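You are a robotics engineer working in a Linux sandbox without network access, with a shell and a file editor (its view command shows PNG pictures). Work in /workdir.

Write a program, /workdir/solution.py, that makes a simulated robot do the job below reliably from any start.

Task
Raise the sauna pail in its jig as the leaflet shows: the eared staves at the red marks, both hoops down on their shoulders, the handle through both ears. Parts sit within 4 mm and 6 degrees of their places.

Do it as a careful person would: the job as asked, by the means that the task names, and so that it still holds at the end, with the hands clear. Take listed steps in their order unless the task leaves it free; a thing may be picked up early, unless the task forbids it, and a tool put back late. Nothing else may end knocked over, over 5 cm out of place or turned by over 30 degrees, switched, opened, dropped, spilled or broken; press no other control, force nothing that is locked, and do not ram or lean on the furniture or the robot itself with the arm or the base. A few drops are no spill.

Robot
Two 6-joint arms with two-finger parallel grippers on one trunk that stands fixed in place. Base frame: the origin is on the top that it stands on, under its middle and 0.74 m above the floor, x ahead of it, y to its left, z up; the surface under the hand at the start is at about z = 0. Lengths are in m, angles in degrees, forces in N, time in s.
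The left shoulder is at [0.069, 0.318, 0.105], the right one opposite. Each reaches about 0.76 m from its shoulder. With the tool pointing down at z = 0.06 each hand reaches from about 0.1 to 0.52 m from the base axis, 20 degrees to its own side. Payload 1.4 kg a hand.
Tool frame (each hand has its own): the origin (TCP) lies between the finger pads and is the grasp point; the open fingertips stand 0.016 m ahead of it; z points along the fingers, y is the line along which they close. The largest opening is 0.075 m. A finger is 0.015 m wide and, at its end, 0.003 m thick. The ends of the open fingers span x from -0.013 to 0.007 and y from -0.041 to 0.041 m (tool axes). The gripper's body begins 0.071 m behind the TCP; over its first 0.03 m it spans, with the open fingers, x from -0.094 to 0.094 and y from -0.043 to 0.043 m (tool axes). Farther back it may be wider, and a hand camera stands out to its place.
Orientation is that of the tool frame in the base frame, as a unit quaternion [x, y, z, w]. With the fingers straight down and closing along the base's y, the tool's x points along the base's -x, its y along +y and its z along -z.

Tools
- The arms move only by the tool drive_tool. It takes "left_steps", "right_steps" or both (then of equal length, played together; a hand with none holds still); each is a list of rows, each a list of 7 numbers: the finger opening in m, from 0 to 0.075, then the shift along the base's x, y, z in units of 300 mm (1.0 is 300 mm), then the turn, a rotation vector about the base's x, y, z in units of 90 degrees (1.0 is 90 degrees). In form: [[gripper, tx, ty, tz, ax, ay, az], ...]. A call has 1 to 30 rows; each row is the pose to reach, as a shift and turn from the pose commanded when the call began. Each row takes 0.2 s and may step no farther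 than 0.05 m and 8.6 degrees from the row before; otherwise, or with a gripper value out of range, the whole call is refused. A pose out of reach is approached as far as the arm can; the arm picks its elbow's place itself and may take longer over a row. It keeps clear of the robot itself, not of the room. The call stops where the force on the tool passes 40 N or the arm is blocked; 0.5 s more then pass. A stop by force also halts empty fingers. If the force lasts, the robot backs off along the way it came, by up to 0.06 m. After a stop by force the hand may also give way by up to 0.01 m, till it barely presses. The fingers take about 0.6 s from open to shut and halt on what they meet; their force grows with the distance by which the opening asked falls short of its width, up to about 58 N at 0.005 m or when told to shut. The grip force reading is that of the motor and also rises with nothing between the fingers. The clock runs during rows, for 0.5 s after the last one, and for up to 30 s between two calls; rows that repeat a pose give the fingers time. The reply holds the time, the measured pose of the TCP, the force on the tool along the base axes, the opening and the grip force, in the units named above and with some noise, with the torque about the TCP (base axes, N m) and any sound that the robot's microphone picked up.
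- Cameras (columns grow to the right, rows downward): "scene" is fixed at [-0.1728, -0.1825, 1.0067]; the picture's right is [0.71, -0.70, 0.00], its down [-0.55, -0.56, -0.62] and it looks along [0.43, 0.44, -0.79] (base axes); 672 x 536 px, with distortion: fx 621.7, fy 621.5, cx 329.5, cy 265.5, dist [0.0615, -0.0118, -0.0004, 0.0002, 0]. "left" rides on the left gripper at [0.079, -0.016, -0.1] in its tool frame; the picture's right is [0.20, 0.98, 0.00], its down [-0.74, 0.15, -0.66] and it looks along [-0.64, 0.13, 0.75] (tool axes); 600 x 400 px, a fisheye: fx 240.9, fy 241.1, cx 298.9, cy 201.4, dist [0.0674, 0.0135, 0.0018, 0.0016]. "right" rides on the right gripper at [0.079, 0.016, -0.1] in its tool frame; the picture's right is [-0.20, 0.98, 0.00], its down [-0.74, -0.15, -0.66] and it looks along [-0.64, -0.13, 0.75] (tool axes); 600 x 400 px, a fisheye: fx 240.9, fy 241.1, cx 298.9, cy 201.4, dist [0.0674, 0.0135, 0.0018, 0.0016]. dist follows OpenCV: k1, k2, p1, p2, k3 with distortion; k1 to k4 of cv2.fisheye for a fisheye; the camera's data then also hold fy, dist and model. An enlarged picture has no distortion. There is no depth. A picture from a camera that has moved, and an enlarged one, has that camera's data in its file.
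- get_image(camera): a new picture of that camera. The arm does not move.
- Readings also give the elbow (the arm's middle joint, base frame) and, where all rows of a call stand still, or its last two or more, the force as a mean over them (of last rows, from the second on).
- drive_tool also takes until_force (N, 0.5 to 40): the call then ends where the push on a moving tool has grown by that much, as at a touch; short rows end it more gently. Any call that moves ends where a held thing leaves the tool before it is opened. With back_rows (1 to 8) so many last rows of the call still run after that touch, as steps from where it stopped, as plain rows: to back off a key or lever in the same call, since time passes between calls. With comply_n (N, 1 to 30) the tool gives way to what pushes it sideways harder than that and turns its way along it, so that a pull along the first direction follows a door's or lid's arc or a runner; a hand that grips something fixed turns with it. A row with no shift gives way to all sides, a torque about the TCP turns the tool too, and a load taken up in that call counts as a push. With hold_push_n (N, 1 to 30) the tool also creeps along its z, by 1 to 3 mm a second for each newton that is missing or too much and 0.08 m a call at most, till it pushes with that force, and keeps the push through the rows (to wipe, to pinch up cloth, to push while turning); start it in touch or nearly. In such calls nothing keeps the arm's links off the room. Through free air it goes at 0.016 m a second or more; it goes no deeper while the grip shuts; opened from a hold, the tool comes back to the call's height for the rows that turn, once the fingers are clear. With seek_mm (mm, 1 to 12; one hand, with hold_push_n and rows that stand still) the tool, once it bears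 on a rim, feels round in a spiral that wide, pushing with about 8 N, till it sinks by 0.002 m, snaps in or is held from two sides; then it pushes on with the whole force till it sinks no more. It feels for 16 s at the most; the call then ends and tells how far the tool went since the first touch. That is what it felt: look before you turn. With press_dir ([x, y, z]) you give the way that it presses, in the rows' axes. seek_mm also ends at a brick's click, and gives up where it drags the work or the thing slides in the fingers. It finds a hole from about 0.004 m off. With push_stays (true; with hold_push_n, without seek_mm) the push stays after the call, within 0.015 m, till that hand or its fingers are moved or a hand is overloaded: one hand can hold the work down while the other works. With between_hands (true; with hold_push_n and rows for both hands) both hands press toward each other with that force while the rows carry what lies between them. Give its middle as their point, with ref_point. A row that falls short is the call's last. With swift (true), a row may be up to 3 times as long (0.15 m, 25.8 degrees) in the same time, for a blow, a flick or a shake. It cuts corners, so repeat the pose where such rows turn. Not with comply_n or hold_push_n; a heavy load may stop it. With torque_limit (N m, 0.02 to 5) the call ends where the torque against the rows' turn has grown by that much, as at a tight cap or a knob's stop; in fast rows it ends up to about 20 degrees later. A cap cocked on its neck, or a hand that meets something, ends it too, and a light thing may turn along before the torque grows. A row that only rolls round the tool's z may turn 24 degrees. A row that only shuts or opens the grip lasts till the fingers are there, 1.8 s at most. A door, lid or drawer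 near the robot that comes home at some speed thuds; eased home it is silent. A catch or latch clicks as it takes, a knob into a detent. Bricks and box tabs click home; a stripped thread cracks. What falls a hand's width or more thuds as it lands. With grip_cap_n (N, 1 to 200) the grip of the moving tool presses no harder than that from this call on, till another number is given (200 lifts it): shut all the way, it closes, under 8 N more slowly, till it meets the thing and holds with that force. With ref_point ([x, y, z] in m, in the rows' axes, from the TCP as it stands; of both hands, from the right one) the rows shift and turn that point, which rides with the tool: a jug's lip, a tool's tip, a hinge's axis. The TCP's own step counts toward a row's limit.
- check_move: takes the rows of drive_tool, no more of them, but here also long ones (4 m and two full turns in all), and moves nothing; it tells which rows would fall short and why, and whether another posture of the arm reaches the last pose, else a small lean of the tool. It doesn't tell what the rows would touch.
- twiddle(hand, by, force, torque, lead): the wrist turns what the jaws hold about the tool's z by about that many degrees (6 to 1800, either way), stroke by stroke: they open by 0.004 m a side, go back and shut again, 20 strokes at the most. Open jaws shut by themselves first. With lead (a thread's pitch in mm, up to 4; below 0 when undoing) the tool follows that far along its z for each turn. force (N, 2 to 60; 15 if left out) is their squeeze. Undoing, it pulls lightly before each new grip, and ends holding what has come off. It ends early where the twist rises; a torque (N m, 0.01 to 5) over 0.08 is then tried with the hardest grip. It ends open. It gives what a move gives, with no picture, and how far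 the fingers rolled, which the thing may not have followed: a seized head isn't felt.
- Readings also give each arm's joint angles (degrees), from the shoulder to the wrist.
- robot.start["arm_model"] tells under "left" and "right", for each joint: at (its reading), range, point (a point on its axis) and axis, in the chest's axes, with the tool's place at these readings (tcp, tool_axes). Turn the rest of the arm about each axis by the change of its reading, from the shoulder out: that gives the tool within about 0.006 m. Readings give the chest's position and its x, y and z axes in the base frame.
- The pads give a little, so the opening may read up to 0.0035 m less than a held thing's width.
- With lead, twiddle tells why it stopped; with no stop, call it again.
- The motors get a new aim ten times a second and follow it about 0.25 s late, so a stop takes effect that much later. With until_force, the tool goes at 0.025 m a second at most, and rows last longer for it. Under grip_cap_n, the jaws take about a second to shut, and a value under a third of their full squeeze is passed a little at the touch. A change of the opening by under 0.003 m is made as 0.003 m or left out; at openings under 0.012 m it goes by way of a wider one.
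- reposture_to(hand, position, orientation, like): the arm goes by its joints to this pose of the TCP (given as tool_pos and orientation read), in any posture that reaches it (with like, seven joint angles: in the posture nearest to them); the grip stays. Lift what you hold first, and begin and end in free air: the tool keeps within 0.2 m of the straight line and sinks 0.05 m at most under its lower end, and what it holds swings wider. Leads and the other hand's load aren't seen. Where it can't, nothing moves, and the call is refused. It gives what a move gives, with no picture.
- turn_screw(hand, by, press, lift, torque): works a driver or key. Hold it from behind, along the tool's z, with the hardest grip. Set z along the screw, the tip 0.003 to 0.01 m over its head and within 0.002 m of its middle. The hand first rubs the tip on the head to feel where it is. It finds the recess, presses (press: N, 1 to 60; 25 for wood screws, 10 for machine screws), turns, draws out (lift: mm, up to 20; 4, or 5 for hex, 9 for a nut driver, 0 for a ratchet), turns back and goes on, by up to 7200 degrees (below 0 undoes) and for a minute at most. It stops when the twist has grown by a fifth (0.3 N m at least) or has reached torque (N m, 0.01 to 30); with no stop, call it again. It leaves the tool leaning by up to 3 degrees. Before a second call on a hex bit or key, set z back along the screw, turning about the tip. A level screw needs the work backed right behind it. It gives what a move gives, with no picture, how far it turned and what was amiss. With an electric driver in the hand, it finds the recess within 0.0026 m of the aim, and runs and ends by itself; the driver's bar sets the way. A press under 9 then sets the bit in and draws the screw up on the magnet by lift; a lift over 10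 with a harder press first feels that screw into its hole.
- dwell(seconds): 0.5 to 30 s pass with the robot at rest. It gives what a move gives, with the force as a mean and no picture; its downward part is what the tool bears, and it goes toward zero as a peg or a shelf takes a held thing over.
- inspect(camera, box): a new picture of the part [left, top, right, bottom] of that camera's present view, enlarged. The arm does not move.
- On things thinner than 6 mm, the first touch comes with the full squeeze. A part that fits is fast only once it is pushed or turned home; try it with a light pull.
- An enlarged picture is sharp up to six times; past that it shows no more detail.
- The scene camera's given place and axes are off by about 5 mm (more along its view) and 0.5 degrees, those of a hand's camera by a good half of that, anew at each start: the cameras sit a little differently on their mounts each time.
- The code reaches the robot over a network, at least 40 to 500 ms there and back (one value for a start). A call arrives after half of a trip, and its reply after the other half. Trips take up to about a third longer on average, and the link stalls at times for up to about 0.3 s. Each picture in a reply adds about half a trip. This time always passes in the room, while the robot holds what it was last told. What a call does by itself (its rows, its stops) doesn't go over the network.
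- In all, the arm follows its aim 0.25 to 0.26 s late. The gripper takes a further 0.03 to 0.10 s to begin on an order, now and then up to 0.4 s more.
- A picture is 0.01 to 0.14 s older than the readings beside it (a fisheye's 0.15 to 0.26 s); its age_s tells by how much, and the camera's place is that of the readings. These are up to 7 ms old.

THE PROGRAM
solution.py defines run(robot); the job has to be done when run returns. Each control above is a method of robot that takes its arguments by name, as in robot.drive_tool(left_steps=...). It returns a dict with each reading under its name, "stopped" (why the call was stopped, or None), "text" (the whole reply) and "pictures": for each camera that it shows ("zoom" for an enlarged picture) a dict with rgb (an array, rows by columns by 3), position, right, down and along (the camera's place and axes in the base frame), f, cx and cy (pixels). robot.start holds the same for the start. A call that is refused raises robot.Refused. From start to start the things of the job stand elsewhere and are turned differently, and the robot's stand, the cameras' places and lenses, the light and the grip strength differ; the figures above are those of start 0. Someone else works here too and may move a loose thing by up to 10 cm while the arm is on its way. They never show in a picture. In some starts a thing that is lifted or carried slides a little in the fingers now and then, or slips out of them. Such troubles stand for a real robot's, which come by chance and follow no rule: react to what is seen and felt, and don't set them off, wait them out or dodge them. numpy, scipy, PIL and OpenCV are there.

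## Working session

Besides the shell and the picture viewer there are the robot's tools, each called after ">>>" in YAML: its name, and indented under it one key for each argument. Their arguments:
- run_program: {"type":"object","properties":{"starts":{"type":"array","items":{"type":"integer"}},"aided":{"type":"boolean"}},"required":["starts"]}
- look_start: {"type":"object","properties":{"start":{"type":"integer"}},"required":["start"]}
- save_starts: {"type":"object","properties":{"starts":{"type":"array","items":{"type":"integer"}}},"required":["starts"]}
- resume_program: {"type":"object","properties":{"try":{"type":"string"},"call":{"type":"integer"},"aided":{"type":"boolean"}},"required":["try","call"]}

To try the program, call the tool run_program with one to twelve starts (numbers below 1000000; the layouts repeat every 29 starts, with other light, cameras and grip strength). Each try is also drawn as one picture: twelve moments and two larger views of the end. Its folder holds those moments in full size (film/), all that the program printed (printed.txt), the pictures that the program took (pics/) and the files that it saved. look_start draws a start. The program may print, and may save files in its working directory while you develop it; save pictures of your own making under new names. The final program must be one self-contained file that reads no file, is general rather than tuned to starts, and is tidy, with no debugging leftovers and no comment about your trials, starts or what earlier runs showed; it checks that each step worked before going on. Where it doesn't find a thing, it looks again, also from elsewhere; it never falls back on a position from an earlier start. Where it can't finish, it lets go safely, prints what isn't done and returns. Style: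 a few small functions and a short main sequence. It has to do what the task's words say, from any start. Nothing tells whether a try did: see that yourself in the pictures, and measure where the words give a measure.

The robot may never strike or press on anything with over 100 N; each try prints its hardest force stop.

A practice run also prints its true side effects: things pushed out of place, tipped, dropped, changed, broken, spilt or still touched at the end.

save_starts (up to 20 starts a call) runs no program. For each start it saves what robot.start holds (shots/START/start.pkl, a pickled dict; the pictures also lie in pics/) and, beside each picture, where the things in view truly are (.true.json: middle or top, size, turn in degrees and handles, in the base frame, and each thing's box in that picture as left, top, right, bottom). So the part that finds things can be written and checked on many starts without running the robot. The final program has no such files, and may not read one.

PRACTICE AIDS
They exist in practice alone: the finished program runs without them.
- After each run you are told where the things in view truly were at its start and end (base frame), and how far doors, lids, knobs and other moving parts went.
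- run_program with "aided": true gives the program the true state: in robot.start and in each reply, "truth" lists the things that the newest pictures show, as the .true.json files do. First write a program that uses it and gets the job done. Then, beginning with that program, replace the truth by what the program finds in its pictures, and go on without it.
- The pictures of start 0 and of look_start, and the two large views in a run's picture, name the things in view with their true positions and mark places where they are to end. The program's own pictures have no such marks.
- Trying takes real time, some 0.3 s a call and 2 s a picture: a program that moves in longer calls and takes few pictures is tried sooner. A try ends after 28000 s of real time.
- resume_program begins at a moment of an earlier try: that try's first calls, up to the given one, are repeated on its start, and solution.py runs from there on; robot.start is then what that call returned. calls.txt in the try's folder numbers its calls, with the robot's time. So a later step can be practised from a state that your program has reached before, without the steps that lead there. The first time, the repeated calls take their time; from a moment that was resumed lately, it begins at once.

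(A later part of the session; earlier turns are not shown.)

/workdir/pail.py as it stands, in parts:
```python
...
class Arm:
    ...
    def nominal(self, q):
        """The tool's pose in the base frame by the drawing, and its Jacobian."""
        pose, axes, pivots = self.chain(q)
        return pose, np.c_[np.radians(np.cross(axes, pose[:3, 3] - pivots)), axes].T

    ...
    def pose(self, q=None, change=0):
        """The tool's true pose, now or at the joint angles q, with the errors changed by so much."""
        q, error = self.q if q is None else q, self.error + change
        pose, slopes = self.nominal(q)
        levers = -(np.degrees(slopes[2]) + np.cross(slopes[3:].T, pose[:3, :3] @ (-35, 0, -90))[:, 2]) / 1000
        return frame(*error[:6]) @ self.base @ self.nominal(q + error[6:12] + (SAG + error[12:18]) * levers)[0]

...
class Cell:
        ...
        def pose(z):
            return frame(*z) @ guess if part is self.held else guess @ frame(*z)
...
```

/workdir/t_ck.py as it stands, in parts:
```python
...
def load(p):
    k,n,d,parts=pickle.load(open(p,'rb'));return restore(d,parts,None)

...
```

View /workdir/start0/pics/000_scene.png

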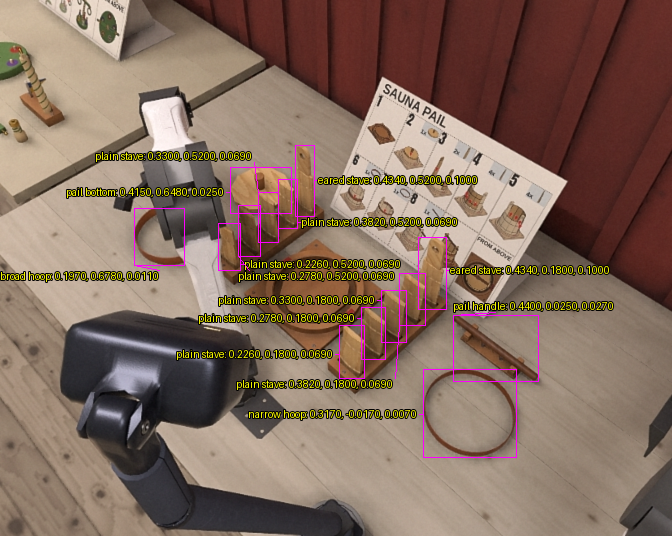

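```bash
cd /workdir; ls runs | tail -20; ls runs/025_start7; cat t_mock.py; cat t_m2.py; cat t_ck.py t_pic.py t_rod.py; cat ov.sh
```

```text
015_start10
016_start10
017_start10
018_start10
019_start10
020_start10
021_start10
022_start10
023_start10
024_start12
024_start22
024_start28
025_start0
025_start11
025_start14
025_start3
025_start6
025_start7
025_start8
025_start9
calls.txt
ck00.pkl
ck01.pkl
ck02.pkl
ck03.pkl
ck04.pkl
ck05.pkl
ck06.pkl
ck07.pkl
ck08.pkl
ck09.pkl
ck10.pkl
ck11.pkl
ck12.pkl
ck13.pkl
ck14.pkl
ck15.pkl
ck16.pkl
ck17.pkl
ck18.pkl
ck19.pkl
film
film.png
log.txt
ov
pics
printed.txt
servo.pkl
solution.py
"""Kinematic dry run: no vision (fits return the prior), truth for the loose pieces."""
import sys,pickle,json,time,importlib
import pail as S
from pail import *
np.set_printoptions(precision=2,suppress=True,linewidth=200)
class Mock:
    class Refused(Exception): pass
    def __init__(s,n):
        s.start=pickle.load(open(f'shots/{n}/start.pkl','rb')); s.k=Arm(s,np.eye(4)); s.q=s.k.motor.copy(); s.aim=s.k.tool; s.open=.075; s.n=0; s.rows=0
    def reply(s):
        p=s.k.nominal(s.q)[0]; q=np.insert(s.q,2,0); s.n+=1
        return {'left_joint angles':q.tolist(),'left_tool_pos':p[:3,3]/1000,'left_opening':s.open,'left_contact_force':[0,0,0],'stopped':None,'text':''}
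    def drive_tool(s,left_steps=None,right_steps=None,**k):
        rows=np.array(left_steps or right_steps); assert len(rows)<=30; s.rows+=len(rows)
        P=[moved(s.aim,r[1:]*ROW) for r in rows]
        for a,b in zip([s.aim]+P,P):
            o=offset(b,a); assert norm(o[:3])<50 and norm(o[3:])<8.6,o
        if left_steps:
            s.open=rows[-1][0] or s.want/1000
            for p in P:
                for _ in range(10):
                    now,J=s.k.nominal(s.q); s.q=s.q+np.linalg.solve(J,offset(p,now))
            s.aim=P[-1]
        return s.reply()
    def dwell(s,**k): return s.reply()
    def get_image(s,camera): s.n+=1; return {'pictures':{camera:s.start['pictures'][camera]}}
    def inspect(s,camera,box): s.n+=1; return {'pictures':{'zoom':s.start['pictures'][camera]}}
S.FRICTION[:]=0; S.BACKLASH[:]=0
S.fit=lambda view,part,place,cov,scenery,fewest=15:(np.zeros(len(cov)),cov,1.0)
_pick=S.pick
def pick(cell,piece,grasp,*a):
    cell.robot.want=piece.width
    if piece.name=='bottom': 
        t=piece.pose@grasp; print('  bottom at',piece.pose[:2,3],'lean',np.degrees(np.arccos(-t[2,2])).round(),'room',round(cell.room(t,38,[piece]),2))
    _pick(cell,piece,grasp,*a)
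S.pick=pick
import os
LEAF=pickle.load(open('v/leaf.pkl','rb')) if os.path.exists('v/leaf.pkl') else {}
def go(n,override={},only=None):
    r=Mock(n); T={t['name']:t for t in json.load(open(f'shots/{n}/pics/000_scene.true.json'))['things']}
    def place(name):
        t=T[name]; c=np.array(t['centre'])*1000-(300,350,0); return frame(*override.get(name,c[:2]),0,rz=t['yaw'])
    def spot(cell,piece):
        piece.pose=frame(*CRADLE) if piece is cell.handle else place({'bottom':'pail bottom'}.get(piece.name,piece.name)); cell.parts.append(piece)
    S.spot=spot
    def station(cell):
        arm=cell.arm; arm.lead[:]=0; arm.base=frame(-300,-350); L=make_leaflet()
        L.pose=LEAF.get(n,frame(200,-20))
        cell.parts+=[L]; cell.shoulder.pose=arm.base@frame(*arm.pivots[0])
    cell=Cell(r); station(cell); t=time.time()
    for name,*step in S.STEPS[1:only]:
        if not S.persist(cell,*step): print('FAILED',n,name); S.persist(cell,S.put_back); break
    print('start',n,'calls',r.n,'rows',r.rows,'time',round(time.time()-t)); return cell
if __name__=='__main__':
    for n in sys.argv[1:]: go(int(n))
from t_mock import *
import cProfile,pstats
_p=S.persist
def persist(cell,step,*a):
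    t=time.time(); r=_p(cell,step,*a); print(step.__name__,a,r,round(time.time()-t,1),flush=True); return r
S.persist=persist
go(int(sys.argv[1]))
import sys,pickle
import solution as S
from solution import *
def load(p):
    k,n,d,parts=pickle.load(open(p,'rb'));return restore(d,parts,None)

import types
S.REC=types.SimpleNamespace(n=0); S.CFG.update(keep=0,overlay=0)
from t_ck import *
import glob,json,os
from PIL import Image
def pics(run):
    calls=[int(l.split()[0]) for l in open(f'runs/{run}/calls.txt') if 'get_image' in l or 'inspect' in l]
    files=[f for f in sorted(glob.glob(f'runs/{run}/pics/*.png')) if not os.path.basename(f).startswith('000_')]
    assert len(calls)==len(files),(len(calls),len(files))
    return dict(zip(calls,files))
def view_of(f):
    return View(dict(json.load(open(f[:-4]+'.json')),rgb=np.array(Image.open(f).convert('RGB'))))
def aligned(cell,f):
    """left-hand picture with the camera pose from the stated pose, the arm's errors and a jig fit"""
    v=view_of(f); a=cell.arm
    tool=v.stated@inv(MOUNT); q=a.solve(a.base@tool)
    if q is None: q=a.q
    for _ in range(20):
        p,J=a.nominal(q); q=q+np.linalg.solve(J,offset(tool,p))
    a.q=q; cell.view=v; v.tool=inv(a.mount()); cov=a.cov; a.cov=cov+20*DRIFT
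    ok=cell.calibrate(cell.jig,lambda z: inv(a.pose(change=z)@a.mount(z)),lambda pose: cell.scenery(cell.jig,pose,pose)); a.cov=cov
    return ok
S.CFG['verbose']=0
def steps(run):
    L=[l for l in open(f'runs/{run}/log.txt') if l.startswith('== ') and not l.startswith('== end')]
    return [(int(l.split()[1]),int(l.split('call ')[1].split(',')[0])) for l in L]
if __name__=='__main__':
    run=sys.argv[1]; slot=int(sys.argv[2]); P=pics(run); st=steps(run); lo,hi=map(int,sys.argv[3:5])
    for n,f in P.items():
        if 'left' not in f or not lo<=n<=hi: continue
        k=max(k for k,c in st if c<n); cell=load(f'runs/{run}/ck{k:02d}.pkl'); cell.hand=make_hand(12)
        ok=aligned(cell,f); ear=cell.staves[slot]
        seat=frame(rz={9:270,4:90}[slot])@frame(INSIDE+.2,0,FLOOR)
        fits=[cell.measure(ear,seat@frame(ry=r),(.5,1,.3,.5,1.5,1.5),40) for r in (2,0,-2,-4,-6)]
        sh,p=max(fits,key=lambda e:e[0])
        if sh>0.3: print(k,n,ok,round(sh,2),offset(inv(seat)@p,np.eye(4)),[round(f[0],2) for f in fits],flush=True)
from t_pic import *
def draw(view,cell,name,parts):
    im=cv2.resize(view.rgb[:,:,::-1],None,fx=2,fy=2,interpolation=cv2.INTER_CUBIC)
    for part,pose,col in parts:
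        e=view.visible(part.edges,pose,cell.scenery(part,pose,view.world))
        for p in view.outline(e,pose)[1]: cv2.circle(im,tuple(np.round((p*2+.5)*16).astype(int)),20,col,-1,cv2.LINE_AA,4)
    c=view.project(apply(parts[0][1],np.array([0,180,0.])))*2; x,y=c.astype(int); cv2.imwrite(name,im[max(0,y-200):y+200,max(0,x-200):x+400])
def test(run,wide_n,pairs):
    P=pics(run); cell=load(f'runs/{run}/ck17.pkl'); h=cell.handle; arm=cell.arm
    aligned(cell,P[pairs[0][0]-18 if run.endswith('7') else 544])
    for ear in ear_line(cell)[0]: cell.locate(ear,(0.5,1,0.3,0.5,0.2,1))
    cell.parts=[p for p in cell.parts if p is not h]; cell.held=h; h.pose=inv(HANDLE_GRASP); cell.hand=make_hand(12.5)
    ears,axis=ear_line(cell)
    for i,(l,z,e) in enumerate(pairs):
        for rep in range(2):
            aligned(cell,P[l]); left=cell.view
            s,h.pose=cell.measure(h,h.pose,(3,1,.05,.01,.02,1.5)); print(l,'left',round(s,2),offset(h.pose@HANDLE_GRASP,np.eye(4)))
            if i==0 and rep==0:
                wide=view_of(P[wide_n]); print('wide',align(cell,wide,wide.world@inv(arm.base),cell.jig,(10,10,10,3,3,3)))
            close=view_of(P[z]); ok=align(cell,close,close.world@wide.stated@wide.world,ears[e],(0.1,0.1,0.1,0.5,0.5,0.3))
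            s,h.pose=cell.measure(h,h.pose,(.05,.05,4,.01,2.5,.02)); print(z,'zoom',ok,round(s,2),offset(h.pose@HANDLE_GRASP,np.eye(4)),'tip',offset(inv(axis)@arm.pose()@h.pose@TIP,np.eye(4)))
        s,p=cell.measure(h,h.pose,(.5,.3,.5,.01,.5,.5)); print('   free',round(s,2),offset(inv(axis)@arm.pose()@p@TIP,np.eye(4)))
        draw(close,cell,f'v/r{z}.png',[(h,close.tool@h.pose,(0,255,0)),(ears[e],close.world@ears[e].pose,(255,255,0))])
test('025_start7',538,[(539,540,0),(552,553,0),(598,599,1),(607,608,1)])
test('025_start11',563,[(564,565,0),(570,571,0)])
#!/bin/bash
# usage: ov.sh run cols scale n1 n2 ...
r=$(ls -d /workdir/runs/$1*|head -1); c=$2; s=$3; shift 3; f=""
for n in "$@"; do f="$f $r/ov/$(printf %04d $((10#$n))).jpg"; done
python3 /workdir/mont.py /workdir/v/a.png $c $s $f
```

View /workdir/runs/025_start7/film.png

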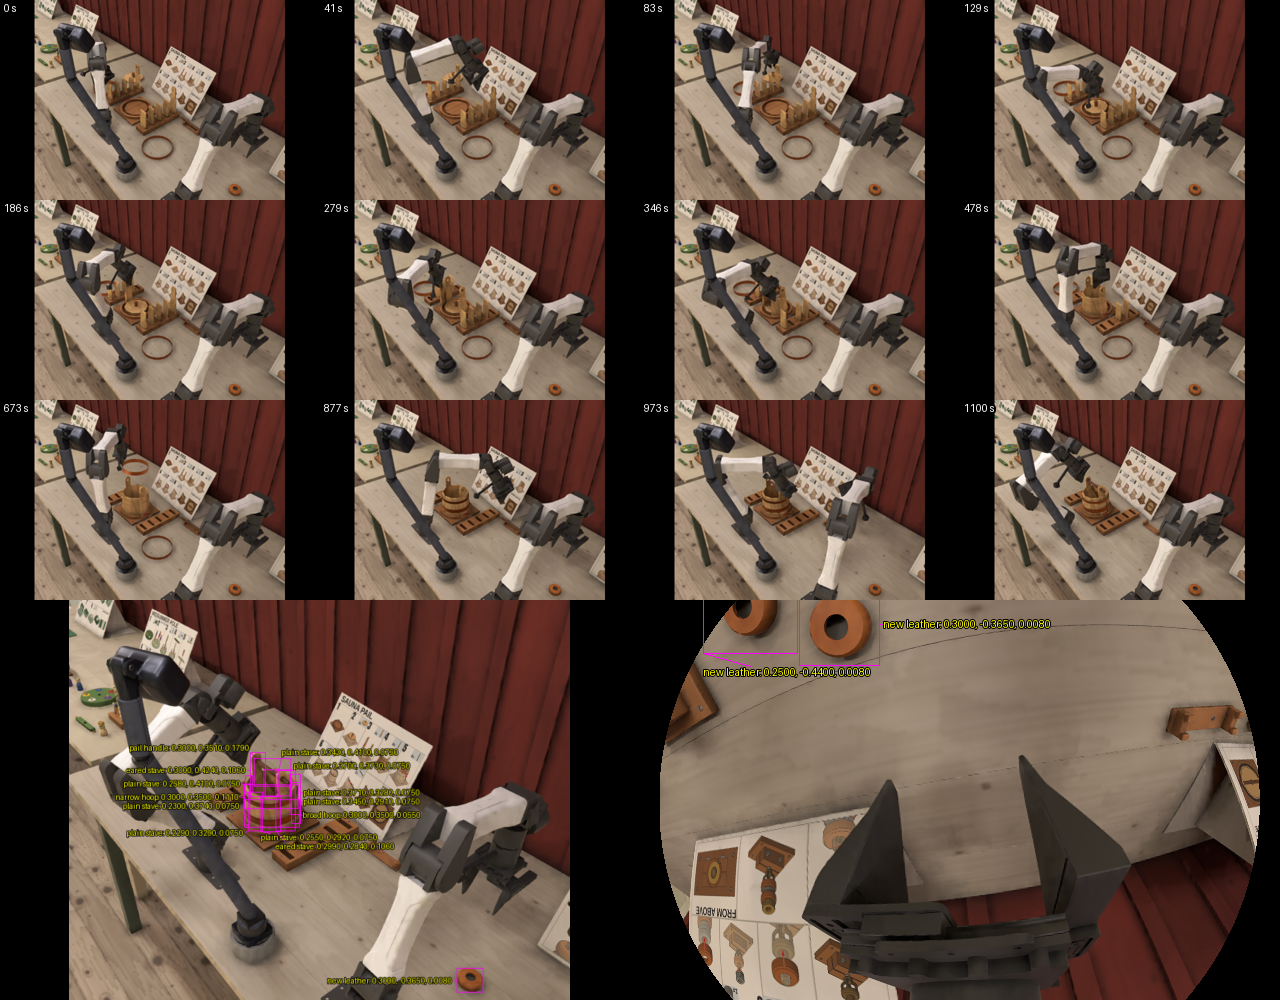

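```bash
cd /workdir; sed -n '/== 17/,$p' runs/025_start7/log.txt | cut -c1-200; cat runs/025_start7/printed.txt | tail -40
```

```text
== 17 the handle: call 519, 1837s
   route 1 rows 0.0s
   [521] jig 0.80 n749 [-0.1  -0.34  0.32 -0.18 -0.07 -0.12]
   [521] eared stave 0.68 n168 [-0.05 -0.27  0.07  0.06 -0.11  0.06]
   [521] eared stave 0.58 n107 [-0.14 -2.35  0.11  0.69  0.02 -0.23]
   route 55 rows 0.3s
   [525] handle 0.78 n116 [-1.54  0.32  1.05  0.12 -0.    0.09]
   settle 0.61 in 3
   [531] handle 0.82 n124 [ 0.7  -0.33 -0.59 -0.04 -0.    0.97]
   near True [ 0.13  0.15 -1.06  0.07 -0.46  1.08] 4 6
   width 12.6
   [535] handle 0.79 n110 [-0.16 -0.53 -0.12  0.18  0.01  0.71]
   [535] handle 0.82 n111 [-0.69 -0.41  0.37  0.16  0.88  0.53]
   route 29 rows 0.2s
   [538] jig 0.85 n761 [ 7.32 -0.06 11.28  0.23 -0.78 -0.09]
   [539] jig 0.90 n145 [ 0.17  1.31  1.06  0.33 -0.2   0.04]
   [539] handle 0.86 n111 [-0.39 -0.35  0.29  0.05 -0.08  0.69]
   [539] handle 0.91 n104 [-2.02 -0.02  2.12  0.04 -0.28  0.71]
   [540] eared stave 0.64 n146 [ 0.01 -0.    0.01  0.04  0.11  0.13]
   [540] handle 0.87 n165 [-0.   -0.71  0.41  0.    0.25 -0.03]
   near False [  1.16 -11.76  -1.29   1.22   0.22  -0.15] 1.2 2
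   settle 0.43 in 11
   [552] jig 0.85 n167 [-0.09 -0.05  0.09 -0.01  0.01 -0.04]
   [552] handle 0.86 n111 [-0.41 -0.28  0.3   0.01 -0.08  0.64]
   [552] handle 0.92 n105 [-1.96  0.02  2.07  0.02 -0.63  0.73]
   [553] eared stave 0.66 n146 [ 0.02 -0.    0.02  0.03  0.13  0.12]
   [553] handle 0.79 n185 [ 0.08 -0.89  0.67  0.    0.28  0.05]
   near True [ 0.19 -0.49  0.01  0.09  0.35 -0.  ] 1.2 2
   [598] jig 0.90 n393 [ 0.03 -0.41  0.04 -0.32 -0.02 -0.07]
   [598] handle 0.00 n94 [0. 0. 0. 0. 0. 0.]
   [598] handle 0.00 n94 [0. 0. 0. 0. 0. 0.]
   [599] eared stave 0.81 n74 [ 0.    0.    0.    0.18 -0.4   0.58]
   [599] handle 0.63 n132 [-0.2  -2.83 -1.66  0.   -0.22 -0.29]
   near False [ -3.08 -10.28  -1.12  -0.4    0.16  -0.08] 1.2 2
   settle 0.51 in 7
   [607] jig 0.85 n366 [-0.03 -0.03 -0.26  0.05  0.02  0.1 ]
   [607] handle 0.00 n90 [0. 0. 0. 0. 0. 0.]
   [607] handle 0.00 n90 [0. 0. 0. 0. 0. 0.]
   [608] eared stave 0.77 n73 [-0.    0.    0.    0.2  -0.41  0.59]
   [608] handle 0.68 n149 [-0.02 -0.31 -0.3   0.   -0.07  0.15]
   near True [-0.    0.32  0.32  0.1   0.51 -0.2 ] 1.2 2
   [619] jig 0.37 n292 [ 0.2   0.05  0.66 -0.18 -0.33  0.18]
   [619] handle 0.00 n86 [0. 0. 0. 0. 0. 0.]
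   [619] handle 0.00 n86 [0. 0. 0. 0. 0. 0.]
   settle 0.52 in 2
== 18 its centring: call 623, 2168s
   route 27 rows 1.2s
   [625] jig 0.85 n644 [-0.95  0.42  0.54  0.3  -0.19 -0.2 ]
   [625] handle 0.71 n221 [ 1.79 -2.04  0.46 -0.05  0.   -0.73]
   near False [ 1.02 -2.21  0.66 -0.34  0.39 -0.7 ] 2.5 3
   route 24 rows 1.3s
   [628] jig 0.71 n356 [-0.28 -0.26 -0.19 -0.12  0.09  0.12]
   [628] handle 0.74 n101 [ 0.42  1.81 -0.07  0.01 -0.   -0.56]
   settle 0.62 in 2
   [633] jig 0.89 n285 [ 0.05  0.19 -0.21  0.1   0.    0.15]
   [633] handle 0.71 n98 [ 1.13 -0.24 -0.66 -0.04 -0.    0.82]
   near True [ 0.55 -0.34 -0.8   0.22 -0.39  0.87] 4 6
   width 12.4
   [635] jig 0.92 n290 [ 0.03 -0.19 -0.1  -0.04 -0.    0.  ]
   [637] jig 0.91 n290 [-0.01 -0.06 -0.08  0.    0.01  0.04]
   [637] handle 0.00 n93 [0. 0. 0. 0. 0. 0.]
   [637] handle 0.00 n93 [0. 0. 0. 0. 0. 0.]
   [638] jig 0.92 n290 [-0.02 -0.02 -0.03  0.   -0.    0.01]
   [638] handle 0.00 n93 [0. 0. 0. 0. 0. 0.]
   [638] handle 0.00 n93 [0. 0. 0. 0. 0. 0.]
   settle 0.72 in 4
   route 31 rows 1.9s
   [648] jig 0.82 n652 [-0.49 -0.15  0.07 -0.08 -0.12 -0.37]
   [648] handle 0.63 n225 [-2.09 -5.29  0.12  0.8  -0.    0.53]
   near False [-2.   -5.97  0.25  0.84  0.56  0.33] 2.5 3
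   route 23 rows 0.1s
   [651] jig 0.86 n361 [ 0.14  0.34  0.    0.09 -0.03  0.27]
   [651] handle 0.65 n100 [ 0.55  2.24 -1.27 -0.07  0.   -1.47]
   settle 0.78 in 0
   [654] jig 0.89 n312 [-0.17 -0.04 -0.44  0.1   0.17 -0.03]
   [654] handle 0.76 n101 [ 1.09  2.   -1.23 -0.06 -0.    0.36]
   near True [-1.6  -0.36 -1.3   0.15 -0.06  0.35] 4 6
   width 12.4
   [656] jig 0.92 n313 [ 0.28 -0.26  0.2  -0.07 -0.13 -0.05]
   [658] jig 0.90 n312 [ 0.07 -0.14 -0.16 -0.01  0.02 -0.  ]
   [658] handle 0.00 n90 [0. 0. 0. 0. 0. 0.]
   [658] handle 0.00 n90 [0. 0. 0. 0. 0. 0.]
   [659] jig 0.91 n312 [ 0.02 -0.08 -0.12 -0.01  0.    0.  ]
   [659] handle 0.00 n90 [0. 0. 0. 0. 0. 0.]
   [659] handle 0.00 n90 [0. 0. 0. 0. 0. 0.]
   settle 0.76 in 1
   route 31 rows 2.1s
   [666] jig 0.86 n659 [-0.92  0.28  0.36  0.29 -0.1   0.04]
   [666] handle 0.63 n224 [-1.63 -4.37  0.84  0.38 -0.    0.67]
   near False [-1.01 -4.54 -0.05  0.81  0.1   0.4 ] 2.5 3
   route 24 rows 1.3s
   [669] jig 0.83 n363 [ 0.03 -0.19 -0.22 -0.07  0.09  0.11]
   [669] handle 0.72 n100 [-0.61  3.72 -0.64 -0.    0.   -2.27]
   settle 0.99 in 1
   [673] jig 0.85 n308 [ 0.15 -0.22 -0.09  0.03  0.02 -0.06]
   [673] handle 0.74 n103 [ 1.64  0.17 -0.36 -0.03 -0.    1.16]
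   near True [ 0.09 -0.61 -1.54 -0.16 -0.58  1.02] 4 6
   width 12.4
   [675] jig 0.87 n308 [ 0.08 -0.08 -0.08  0.02  0.05 -0.  ]
   [677] jig 0.90 n308 [ 0.03 -0.07  0.02 -0.01  0.    0.02]
   [677] handle 0.00 n93 [0. 0. 0. 0. 0. 0.]
   [677] handle 0.00 n93 [0. 0. 0. 0. 0. 0.]
   [678] jig 0.89 n308 [ 0.01 -0.07  0.01  0.01  0.01  0.01]
   [678] handle 0.00 n93 [0. 0. 0. 0. 0. 0.]
   [678] handle 0.00 n93 [0. 0. 0. 0. 0. 0.]
   settle 0.33 in 1
   route 28 rows 1.3s
   [684] jig 0.90 n657 [-0.44 -0.05  0.29  0.05 -0.39 -0.08]
   [684] handle 0.86 n221 [ 0.82  0.13 -1.6   0.28  0.   -0.86]
   near True [ 1.27  0.12 -1.85  0.46 -1.14 -0.94] 2.5 3
== end: call 684, 2358s cpu 168 0:0 1:1 2:16 3:47 4:80 5:116 6:146 7:185 8:210 9:237 10:266 11:299 12:324 13:351 14:445 15:447 16:517 17:519 18:623
Trouble: the broad hoop is not where it was
   SLID at call 382 broad hoop [ 0.33 -1.25  4.11 -0.9  -6.48  0.8 ]
Trouble: the handle had to be shifted
Trouble: the handle had to be shifted
Trouble: the handle had to be shifted
== end: call 684, 2358s cpu 168 0:0 1:1 2:16 3:47 4:80 5:116 6:146 7:185 8:210 9:237 10:266 11:299 12:324 13:351 14:445 15:447 16:517 17:519 18:623
```

```bash
cd /workdir; cp -r src old/src_025; cat t_lead2.py | head -40; sed -n '/== 17/,$p' runs/025_start11/log.txt | cut -c1-160 | head -90
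```

```text
import pickle,numpy as np
np.set_printoptions(precision=2,suppress=True,linewidth=200)
for r in ('024_start12','024_start22'):
    S=pickle.load(open(f'runs/{r}/servo.pkl','rb'))
    S=[s for s in S if s['n']<455]
    L=np.array([s['lead'] for s in S])
    print(r,len(S)); 
    for p in (0,5,50,95,100): print(p,np.percentile(L,p,axis=0).ravel())
== 17 the handle: call 518, 1826s
   route 1 rows 0.0s
   [520] jig 0.86 n750 [-0.04 -0.12  0.02 -0.07  0.01 -0.01]
   [520] eared stave 0.76 n155 [-0.41  0.43  0.19 -0.14 -0.2   0.03]
   [520] eared stave 0.57 n134 [-0.25  0.01 -0.18  0.12 -0.09 -0.14]
   route 58 rows 0.3s
   [524] handle 0.70 n121 [-2.28  1.05  0.07  0.1   0.   -0.48]
   settle 1.10 in 7
   [534] handle 0.84 n122 [-0.12  4.36  1.23  0.29  0.    1.49]
   near False [-4.42 -0.59  2.19 -0.05 -1.25  1.11] 4 6
   TROUBLE at call 534: the fingers are not round the handle
   TROUBLE at call 540: the way is blocked
   route 56 rows 0.3s
   [544] jig 0.84 n756 [-0.07  0.05  0.23 -0.01 -0.1  -0.01]
   [544] eared stave 0.80 n153 [ 0.06  0.23  0.09 -0.   -0.09  0.11]
   [544] eared stave 0.60 n133 [-0.14  0.13 -0.11  0.16 -0.06 -0.19]
   route 57 rows 0.3s
   [548] handle 0.69 n121 [ 0.84 -1.98  0.52 -0.    0.    0.46]
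   settle 1.05 in 4
   [555] handle 0.85 n124 [-0.84  1.73  0.75  0.24 -0.   -0.32]
   near True [-1.78  0.26  2.   -0.12 -0.34 -0.51] 4 6
   width 12.7
   [559] handle 0.73 n112 [-0.23 -0.65  0.06  0.05 -0.03  0.05]
   [559] handle 0.73 n113 [-2.51 -0.18  2.55  0.01 -0.85  0.18]
   route 32 rows 0.2s
   [563] jig 0.75 n791 [21.08  1.45  2.87 -0.84  0.15 -0.23]
   [564] jig 0.95 n125 [-0.49  0.38  0.19 -0.01  0.04  0.1 ]
   [564] handle 0.82 n114 [-0.37 -0.21  0.27  0.05 -0.06 -0.33]
   [564] handle 0.90 n115 [-3.31  0.27  3.42 -0.04  1.16 -0.55]
   [565] eared stave 0.53 n139 [ 0.01 -0.    0.01 -0.17  0.25 -0.02]
   [565] handle 0.18 n195 [-0.02 -0.7   0.42 -0.    1.41 -0.23]
   near False [ -1.02 -13.75   0.19  -0.62   0.01   0.35] 1.2 2
   settle 0.55 in 4
   [570] jig 0.98 n166 [ 0.01 -0.19  0.36 -0.18 -0.12  0.02]
   [570] handle 0.78 n114 [-0.35 -0.15  0.26  0.05 -0.07 -0.38]
   [570] handle 0.87 n115 [-3.31  0.26  3.46 -0.02  1.14 -0.53]
   [571] eared stave 0.58 n137 [ 0.01 -0.    0.01 -0.2   0.25  0.02]
   [571] handle 0.19 n200 [-0.   -0.45  1.13 -0.    1.32  0.13]
   near True [-0.39 -0.4   0.32 -0.14 -0.18  0.19] 1.2 2
   TROUBLE at call 585: the way is blocked
   route 1 rows 0.0s
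   [603] jig 0.79 n745 [21.02  1.68  2.43 -0.77  0.02 -0.17]
   [604] jig 0.95 n136 [-0.01  0.18 -0.19  0.15  0.09 -0.03]
   [604] handle 0.78 n114 [-0.31 -0.23  0.16  0.03 -0.03 -0.31]
   [604] handle 0.89 n115 [-3.34  0.2   3.46 -0.04  1.74 -0.55]
   SLID at call 604 handle [-3.34  0.2   3.46 -0.04  1.74 -0.55]
   [605] eared stave 0.34 n142 [ 0.    0.01  0.    0.64 -0.41  0.98]
   near False [ -1.13 -14.81   1.84   1.92   0.08   1.  ] 1.2 2
   settle 0.48 in 5
   [611] jig 0.98 n160 [-0.08 -0.37 -0.05 -0.16  0.01 -0.02]
   [611] handle 0.91 n115 [-0.05  0.06  0.07 -0.03  0.01 -0.05]
   [611] handle 0.91 n114 [-1.73  0.3   1.76 -0.09  1.37 -0.25]
   [612] eared stave 0.34 n141 [ 0.    0.    0.    0.57 -0.41  0.89]
   near True [-0.44 -0.48 -0.65 -0.2  -0.47  0.11] 1.2 2
   TROUBLE at call 626: the way is blocked
   route 2 rows 0.0s
   [644] jig 0.81 n747 [20.94  1.84  2.65 -0.74  0.02 -0.18]
   [645] jig 0.98 n140 [ 0.12  0.17  0.08  0.09 -0.01 -0.03]
   [645] handle 0.89 n115 [-0.03  0.04  0.04 -0.    0.01 -0.01]
   [645] handle 0.89 n114 [-1.65  0.27  1.67 -0.06  1.35 -0.2 ]
   [646] eared stave 0.35 n139 [ 0.    0.    0.    0.43 -0.31  0.74]
   near False [ 2.26 -9.46 -0.08  0.42 -0.18  0.63] 1.2 2
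   settle 0.59 in 4
   [651] jig 0.96 n162 [ 0.05  0.08 -0.01  0.02  0.    0.02]
   [651] handle 0.90 n115 [-0.06 -0.03  0.09 -0.    0.    0.05]
   [651] handle 0.92 n116 [-2.1   0.31  2.12 -0.08  1.67 -0.24]
   [652] eared stave 0.28 n138 [-0.    0.    0.    0.37 -0.33  0.66]
   near True [ 0.43 -0.25 -0.42  0.07  0.17 -0.09] 1.2 2
   TROUBLE at call 667: the way is blocked
NOT DONE the handle
   route 30 rows 0.2s
   settle 0.61 in 8
== end: call 704, 2389s cpu 146 0:0 1:1 2:16 3:48 4:92 5:122 6:153 7:193 8:218 9:260 10:295 11:326 12:353 13:378 14:451 15:453 16:516 17:518
```

```bash
cd /workdir; cat > t_lead3.py <<'E'
from t_ck import *
import glob
rows=[]
for r in ('025_start7','025_start11','024_start12','024_start22'):
    cell=load(f'runs/{r}/ck02.pkl'); a=cell.arm
    for s in pickle.load(open(f'runs/{r}/servo.pkl','rb')):
        q=s['q']; pose,sl=a.nominal(q)
        lev=-(np.degrees(sl[2]) + np.cross(sl[3:].T, pose[:3, :3] @ (-35, 0, -90))[:, 2]) / 1000
        path=np.vstack([s['q0'],s['path']]); way=np.sign(path[-1]-path[-2]); moved_=s['m']-s['m0']
        for j in range(6):
            if len(path)>2 and abs(path[-1,j]-path[-2,j])>0.1 and abs(moved_[j])>0.3 and np.sign(moved_[j])==way[j] or len(path)==2 and abs(moved_[j])>0.15 and np.sign(moved_[j])==way[j]:
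                rows.append((hash(r)%1000,j,way[j],lev[j],lev[1],s['aims'][-1][j]-s['m'][j]))
R=np.array(rows)
for r in np.unique(R[:,0]):
  print(r)
  for j in range(6):
    for w in (-1,1):
        X=R[(R[:,0]==r)&(R[:,1]==j)&(R[:,2]==w)]
        out=[]
        col=3 if j else 4
        qs=np.percentile(X[:,col],[0,20,50,80,95,100])
        for lo,hi in zip(qs,qs[1:]):
            Y=X[(X[:,col]>=lo)&(X[:,col]<=hi)]; out.append(f'{np.median(Y[:,col]):.2f}:{np.median(Y[:,5]):+.2f}')
        if j<4: print(j,w,len(X),*out)
E
python3 t_lead3.py
```

```text
463.0
0 -1 69 0.13:-0.43 0.15:-0.46 0.28:-0.61 0.30:-1.61 0.38:-0.50
0 1 63 0.14:-0.16 0.15:-0.02 0.22:+0.20 0.31:+0.25 0.41:+0.30
1 -1 110 0.14:-0.41 0.14:-0.63 0.22:-0.91 0.29:-1.01 0.46:-1.09
1 1 96 0.14:+0.30 0.22:+0.59 0.29:+1.10 0.36:+1.15 0.49:+1.32
2 -1 66 0.25:-0.81 0.28:-0.97 0.30:-1.16 0.32:-0.99 0.34:-1.12
2 1 122 0.26:+1.12 0.28:+0.60 0.31:+0.62 0.33:+0.73 0.35:+0.88
3 -1 119 0.01:-0.66 0.04:-0.81 0.08:-2.52 0.08:-2.39 0.11:-1.34
3 1 73 -0.00:+1.73 0.02:+0.53 0.05:+0.64 0.08:+0.51 0.10:+0.71
599.0
0 -1 115 0.15:-0.32 0.16:-0.43 0.27:-0.70 0.30:-0.49 0.45:-0.29
0 1 120 0.15:+0.12 0.17:+0.25 0.28:+0.20 0.30:+0.23 0.50:+0.21
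1 -1 147 0.15:-0.46 0.15:-0.45 0.27:-1.05 0.29:-1.05 0.34:-1.24
1 1 133 0.15:+0.35 0.23:+0.50 0.29:+0.62 0.37:+1.07 0.50:+1.35
2 -1 106 0.25:-1.21 0.29:-0.99 0.29:-0.92 0.30:-1.17 0.34:-1.26
2 1 197 0.26:+0.43 0.29:+0.67 0.30:+0.37 0.31:+0.45 0.34:+0.72
3 -1 185 0.01:-0.61 0.04:-0.71 0.06:-2.03 0.08:-1.48 0.09:-1.32
3 1 110 -0.01:+0.57 0.03:+0.62 0.04:+0.67 0.06:+0.65 0.09:+0.77
601.0
0 -1 133 0.14:-0.36 0.18:-0.60 0.22:-0.40 0.29:-0.39 0.43:-0.39
0 1 87 0.14:+0.31 0.15:+0.10 0.19:+0.51 0.32:+0.43 0.50:+0.25
1 -1 179 0.14:-0.46 0.15:-0.68 0.22:-0.89 0.29:-1.26 0.40:-1.48
1 1 109 0.15:+0.17 0.18:+0.26 0.29:+0.62 0.39:+1.07 0.52:+1.09
2 -1 84 0.26:-0.91 0.28:-1.06 0.30:-1.02 0.33:-0.93 0.35:-0.82
2 1 198 0.27:+0.76 0.30:+0.70 0.31:+0.67 0.32:+0.61 0.35:+0.66
3 -1 177 0.01:-0.72 0.07:-0.90 0.08:-1.92 0.08:-1.62 0.10:-1.01
3 1 86 0.01:+0.47 0.03:+0.68 0.07:+0.61 0.09:+0.71 0.10:+0.93
780.0
0 -1 60 0.14:-0.38 0.16:-0.27 0.21:-0.34 0.37:-0.50 0.45:-0.13
0 1 68 0.15:+0.29 0.16:+0.35 0.20:+0.25 0.31:+0.28 0.41:+0.34
1 -1 90 0.15:-0.37 0.15:-0.61 0.20:-0.55 0.30:-1.08 0.45:-1.30
1 1 99 0.15:+0.26 0.19:+0.33 0.30:+0.87 0.38:+0.97 0.45:+1.17
2 -1 63 0.24:-1.23 0.26:-1.03 0.27:-1.18 0.31:-1.15 0.34:-1.20
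2 1 113 0.24:+0.79 0.28:+0.37 0.31:+0.28 0.32:+0.66 0.34:+0.78
3 -1 130 -0.01:-0.75 0.03:-0.95 0.06:-2.20 0.08:-1.20 0.10:-1.37
3 1 70 -0.01:+0.61 0.01:+0.75 0.03:+0.76 0.07:+0.90 0.09:+0.98
```

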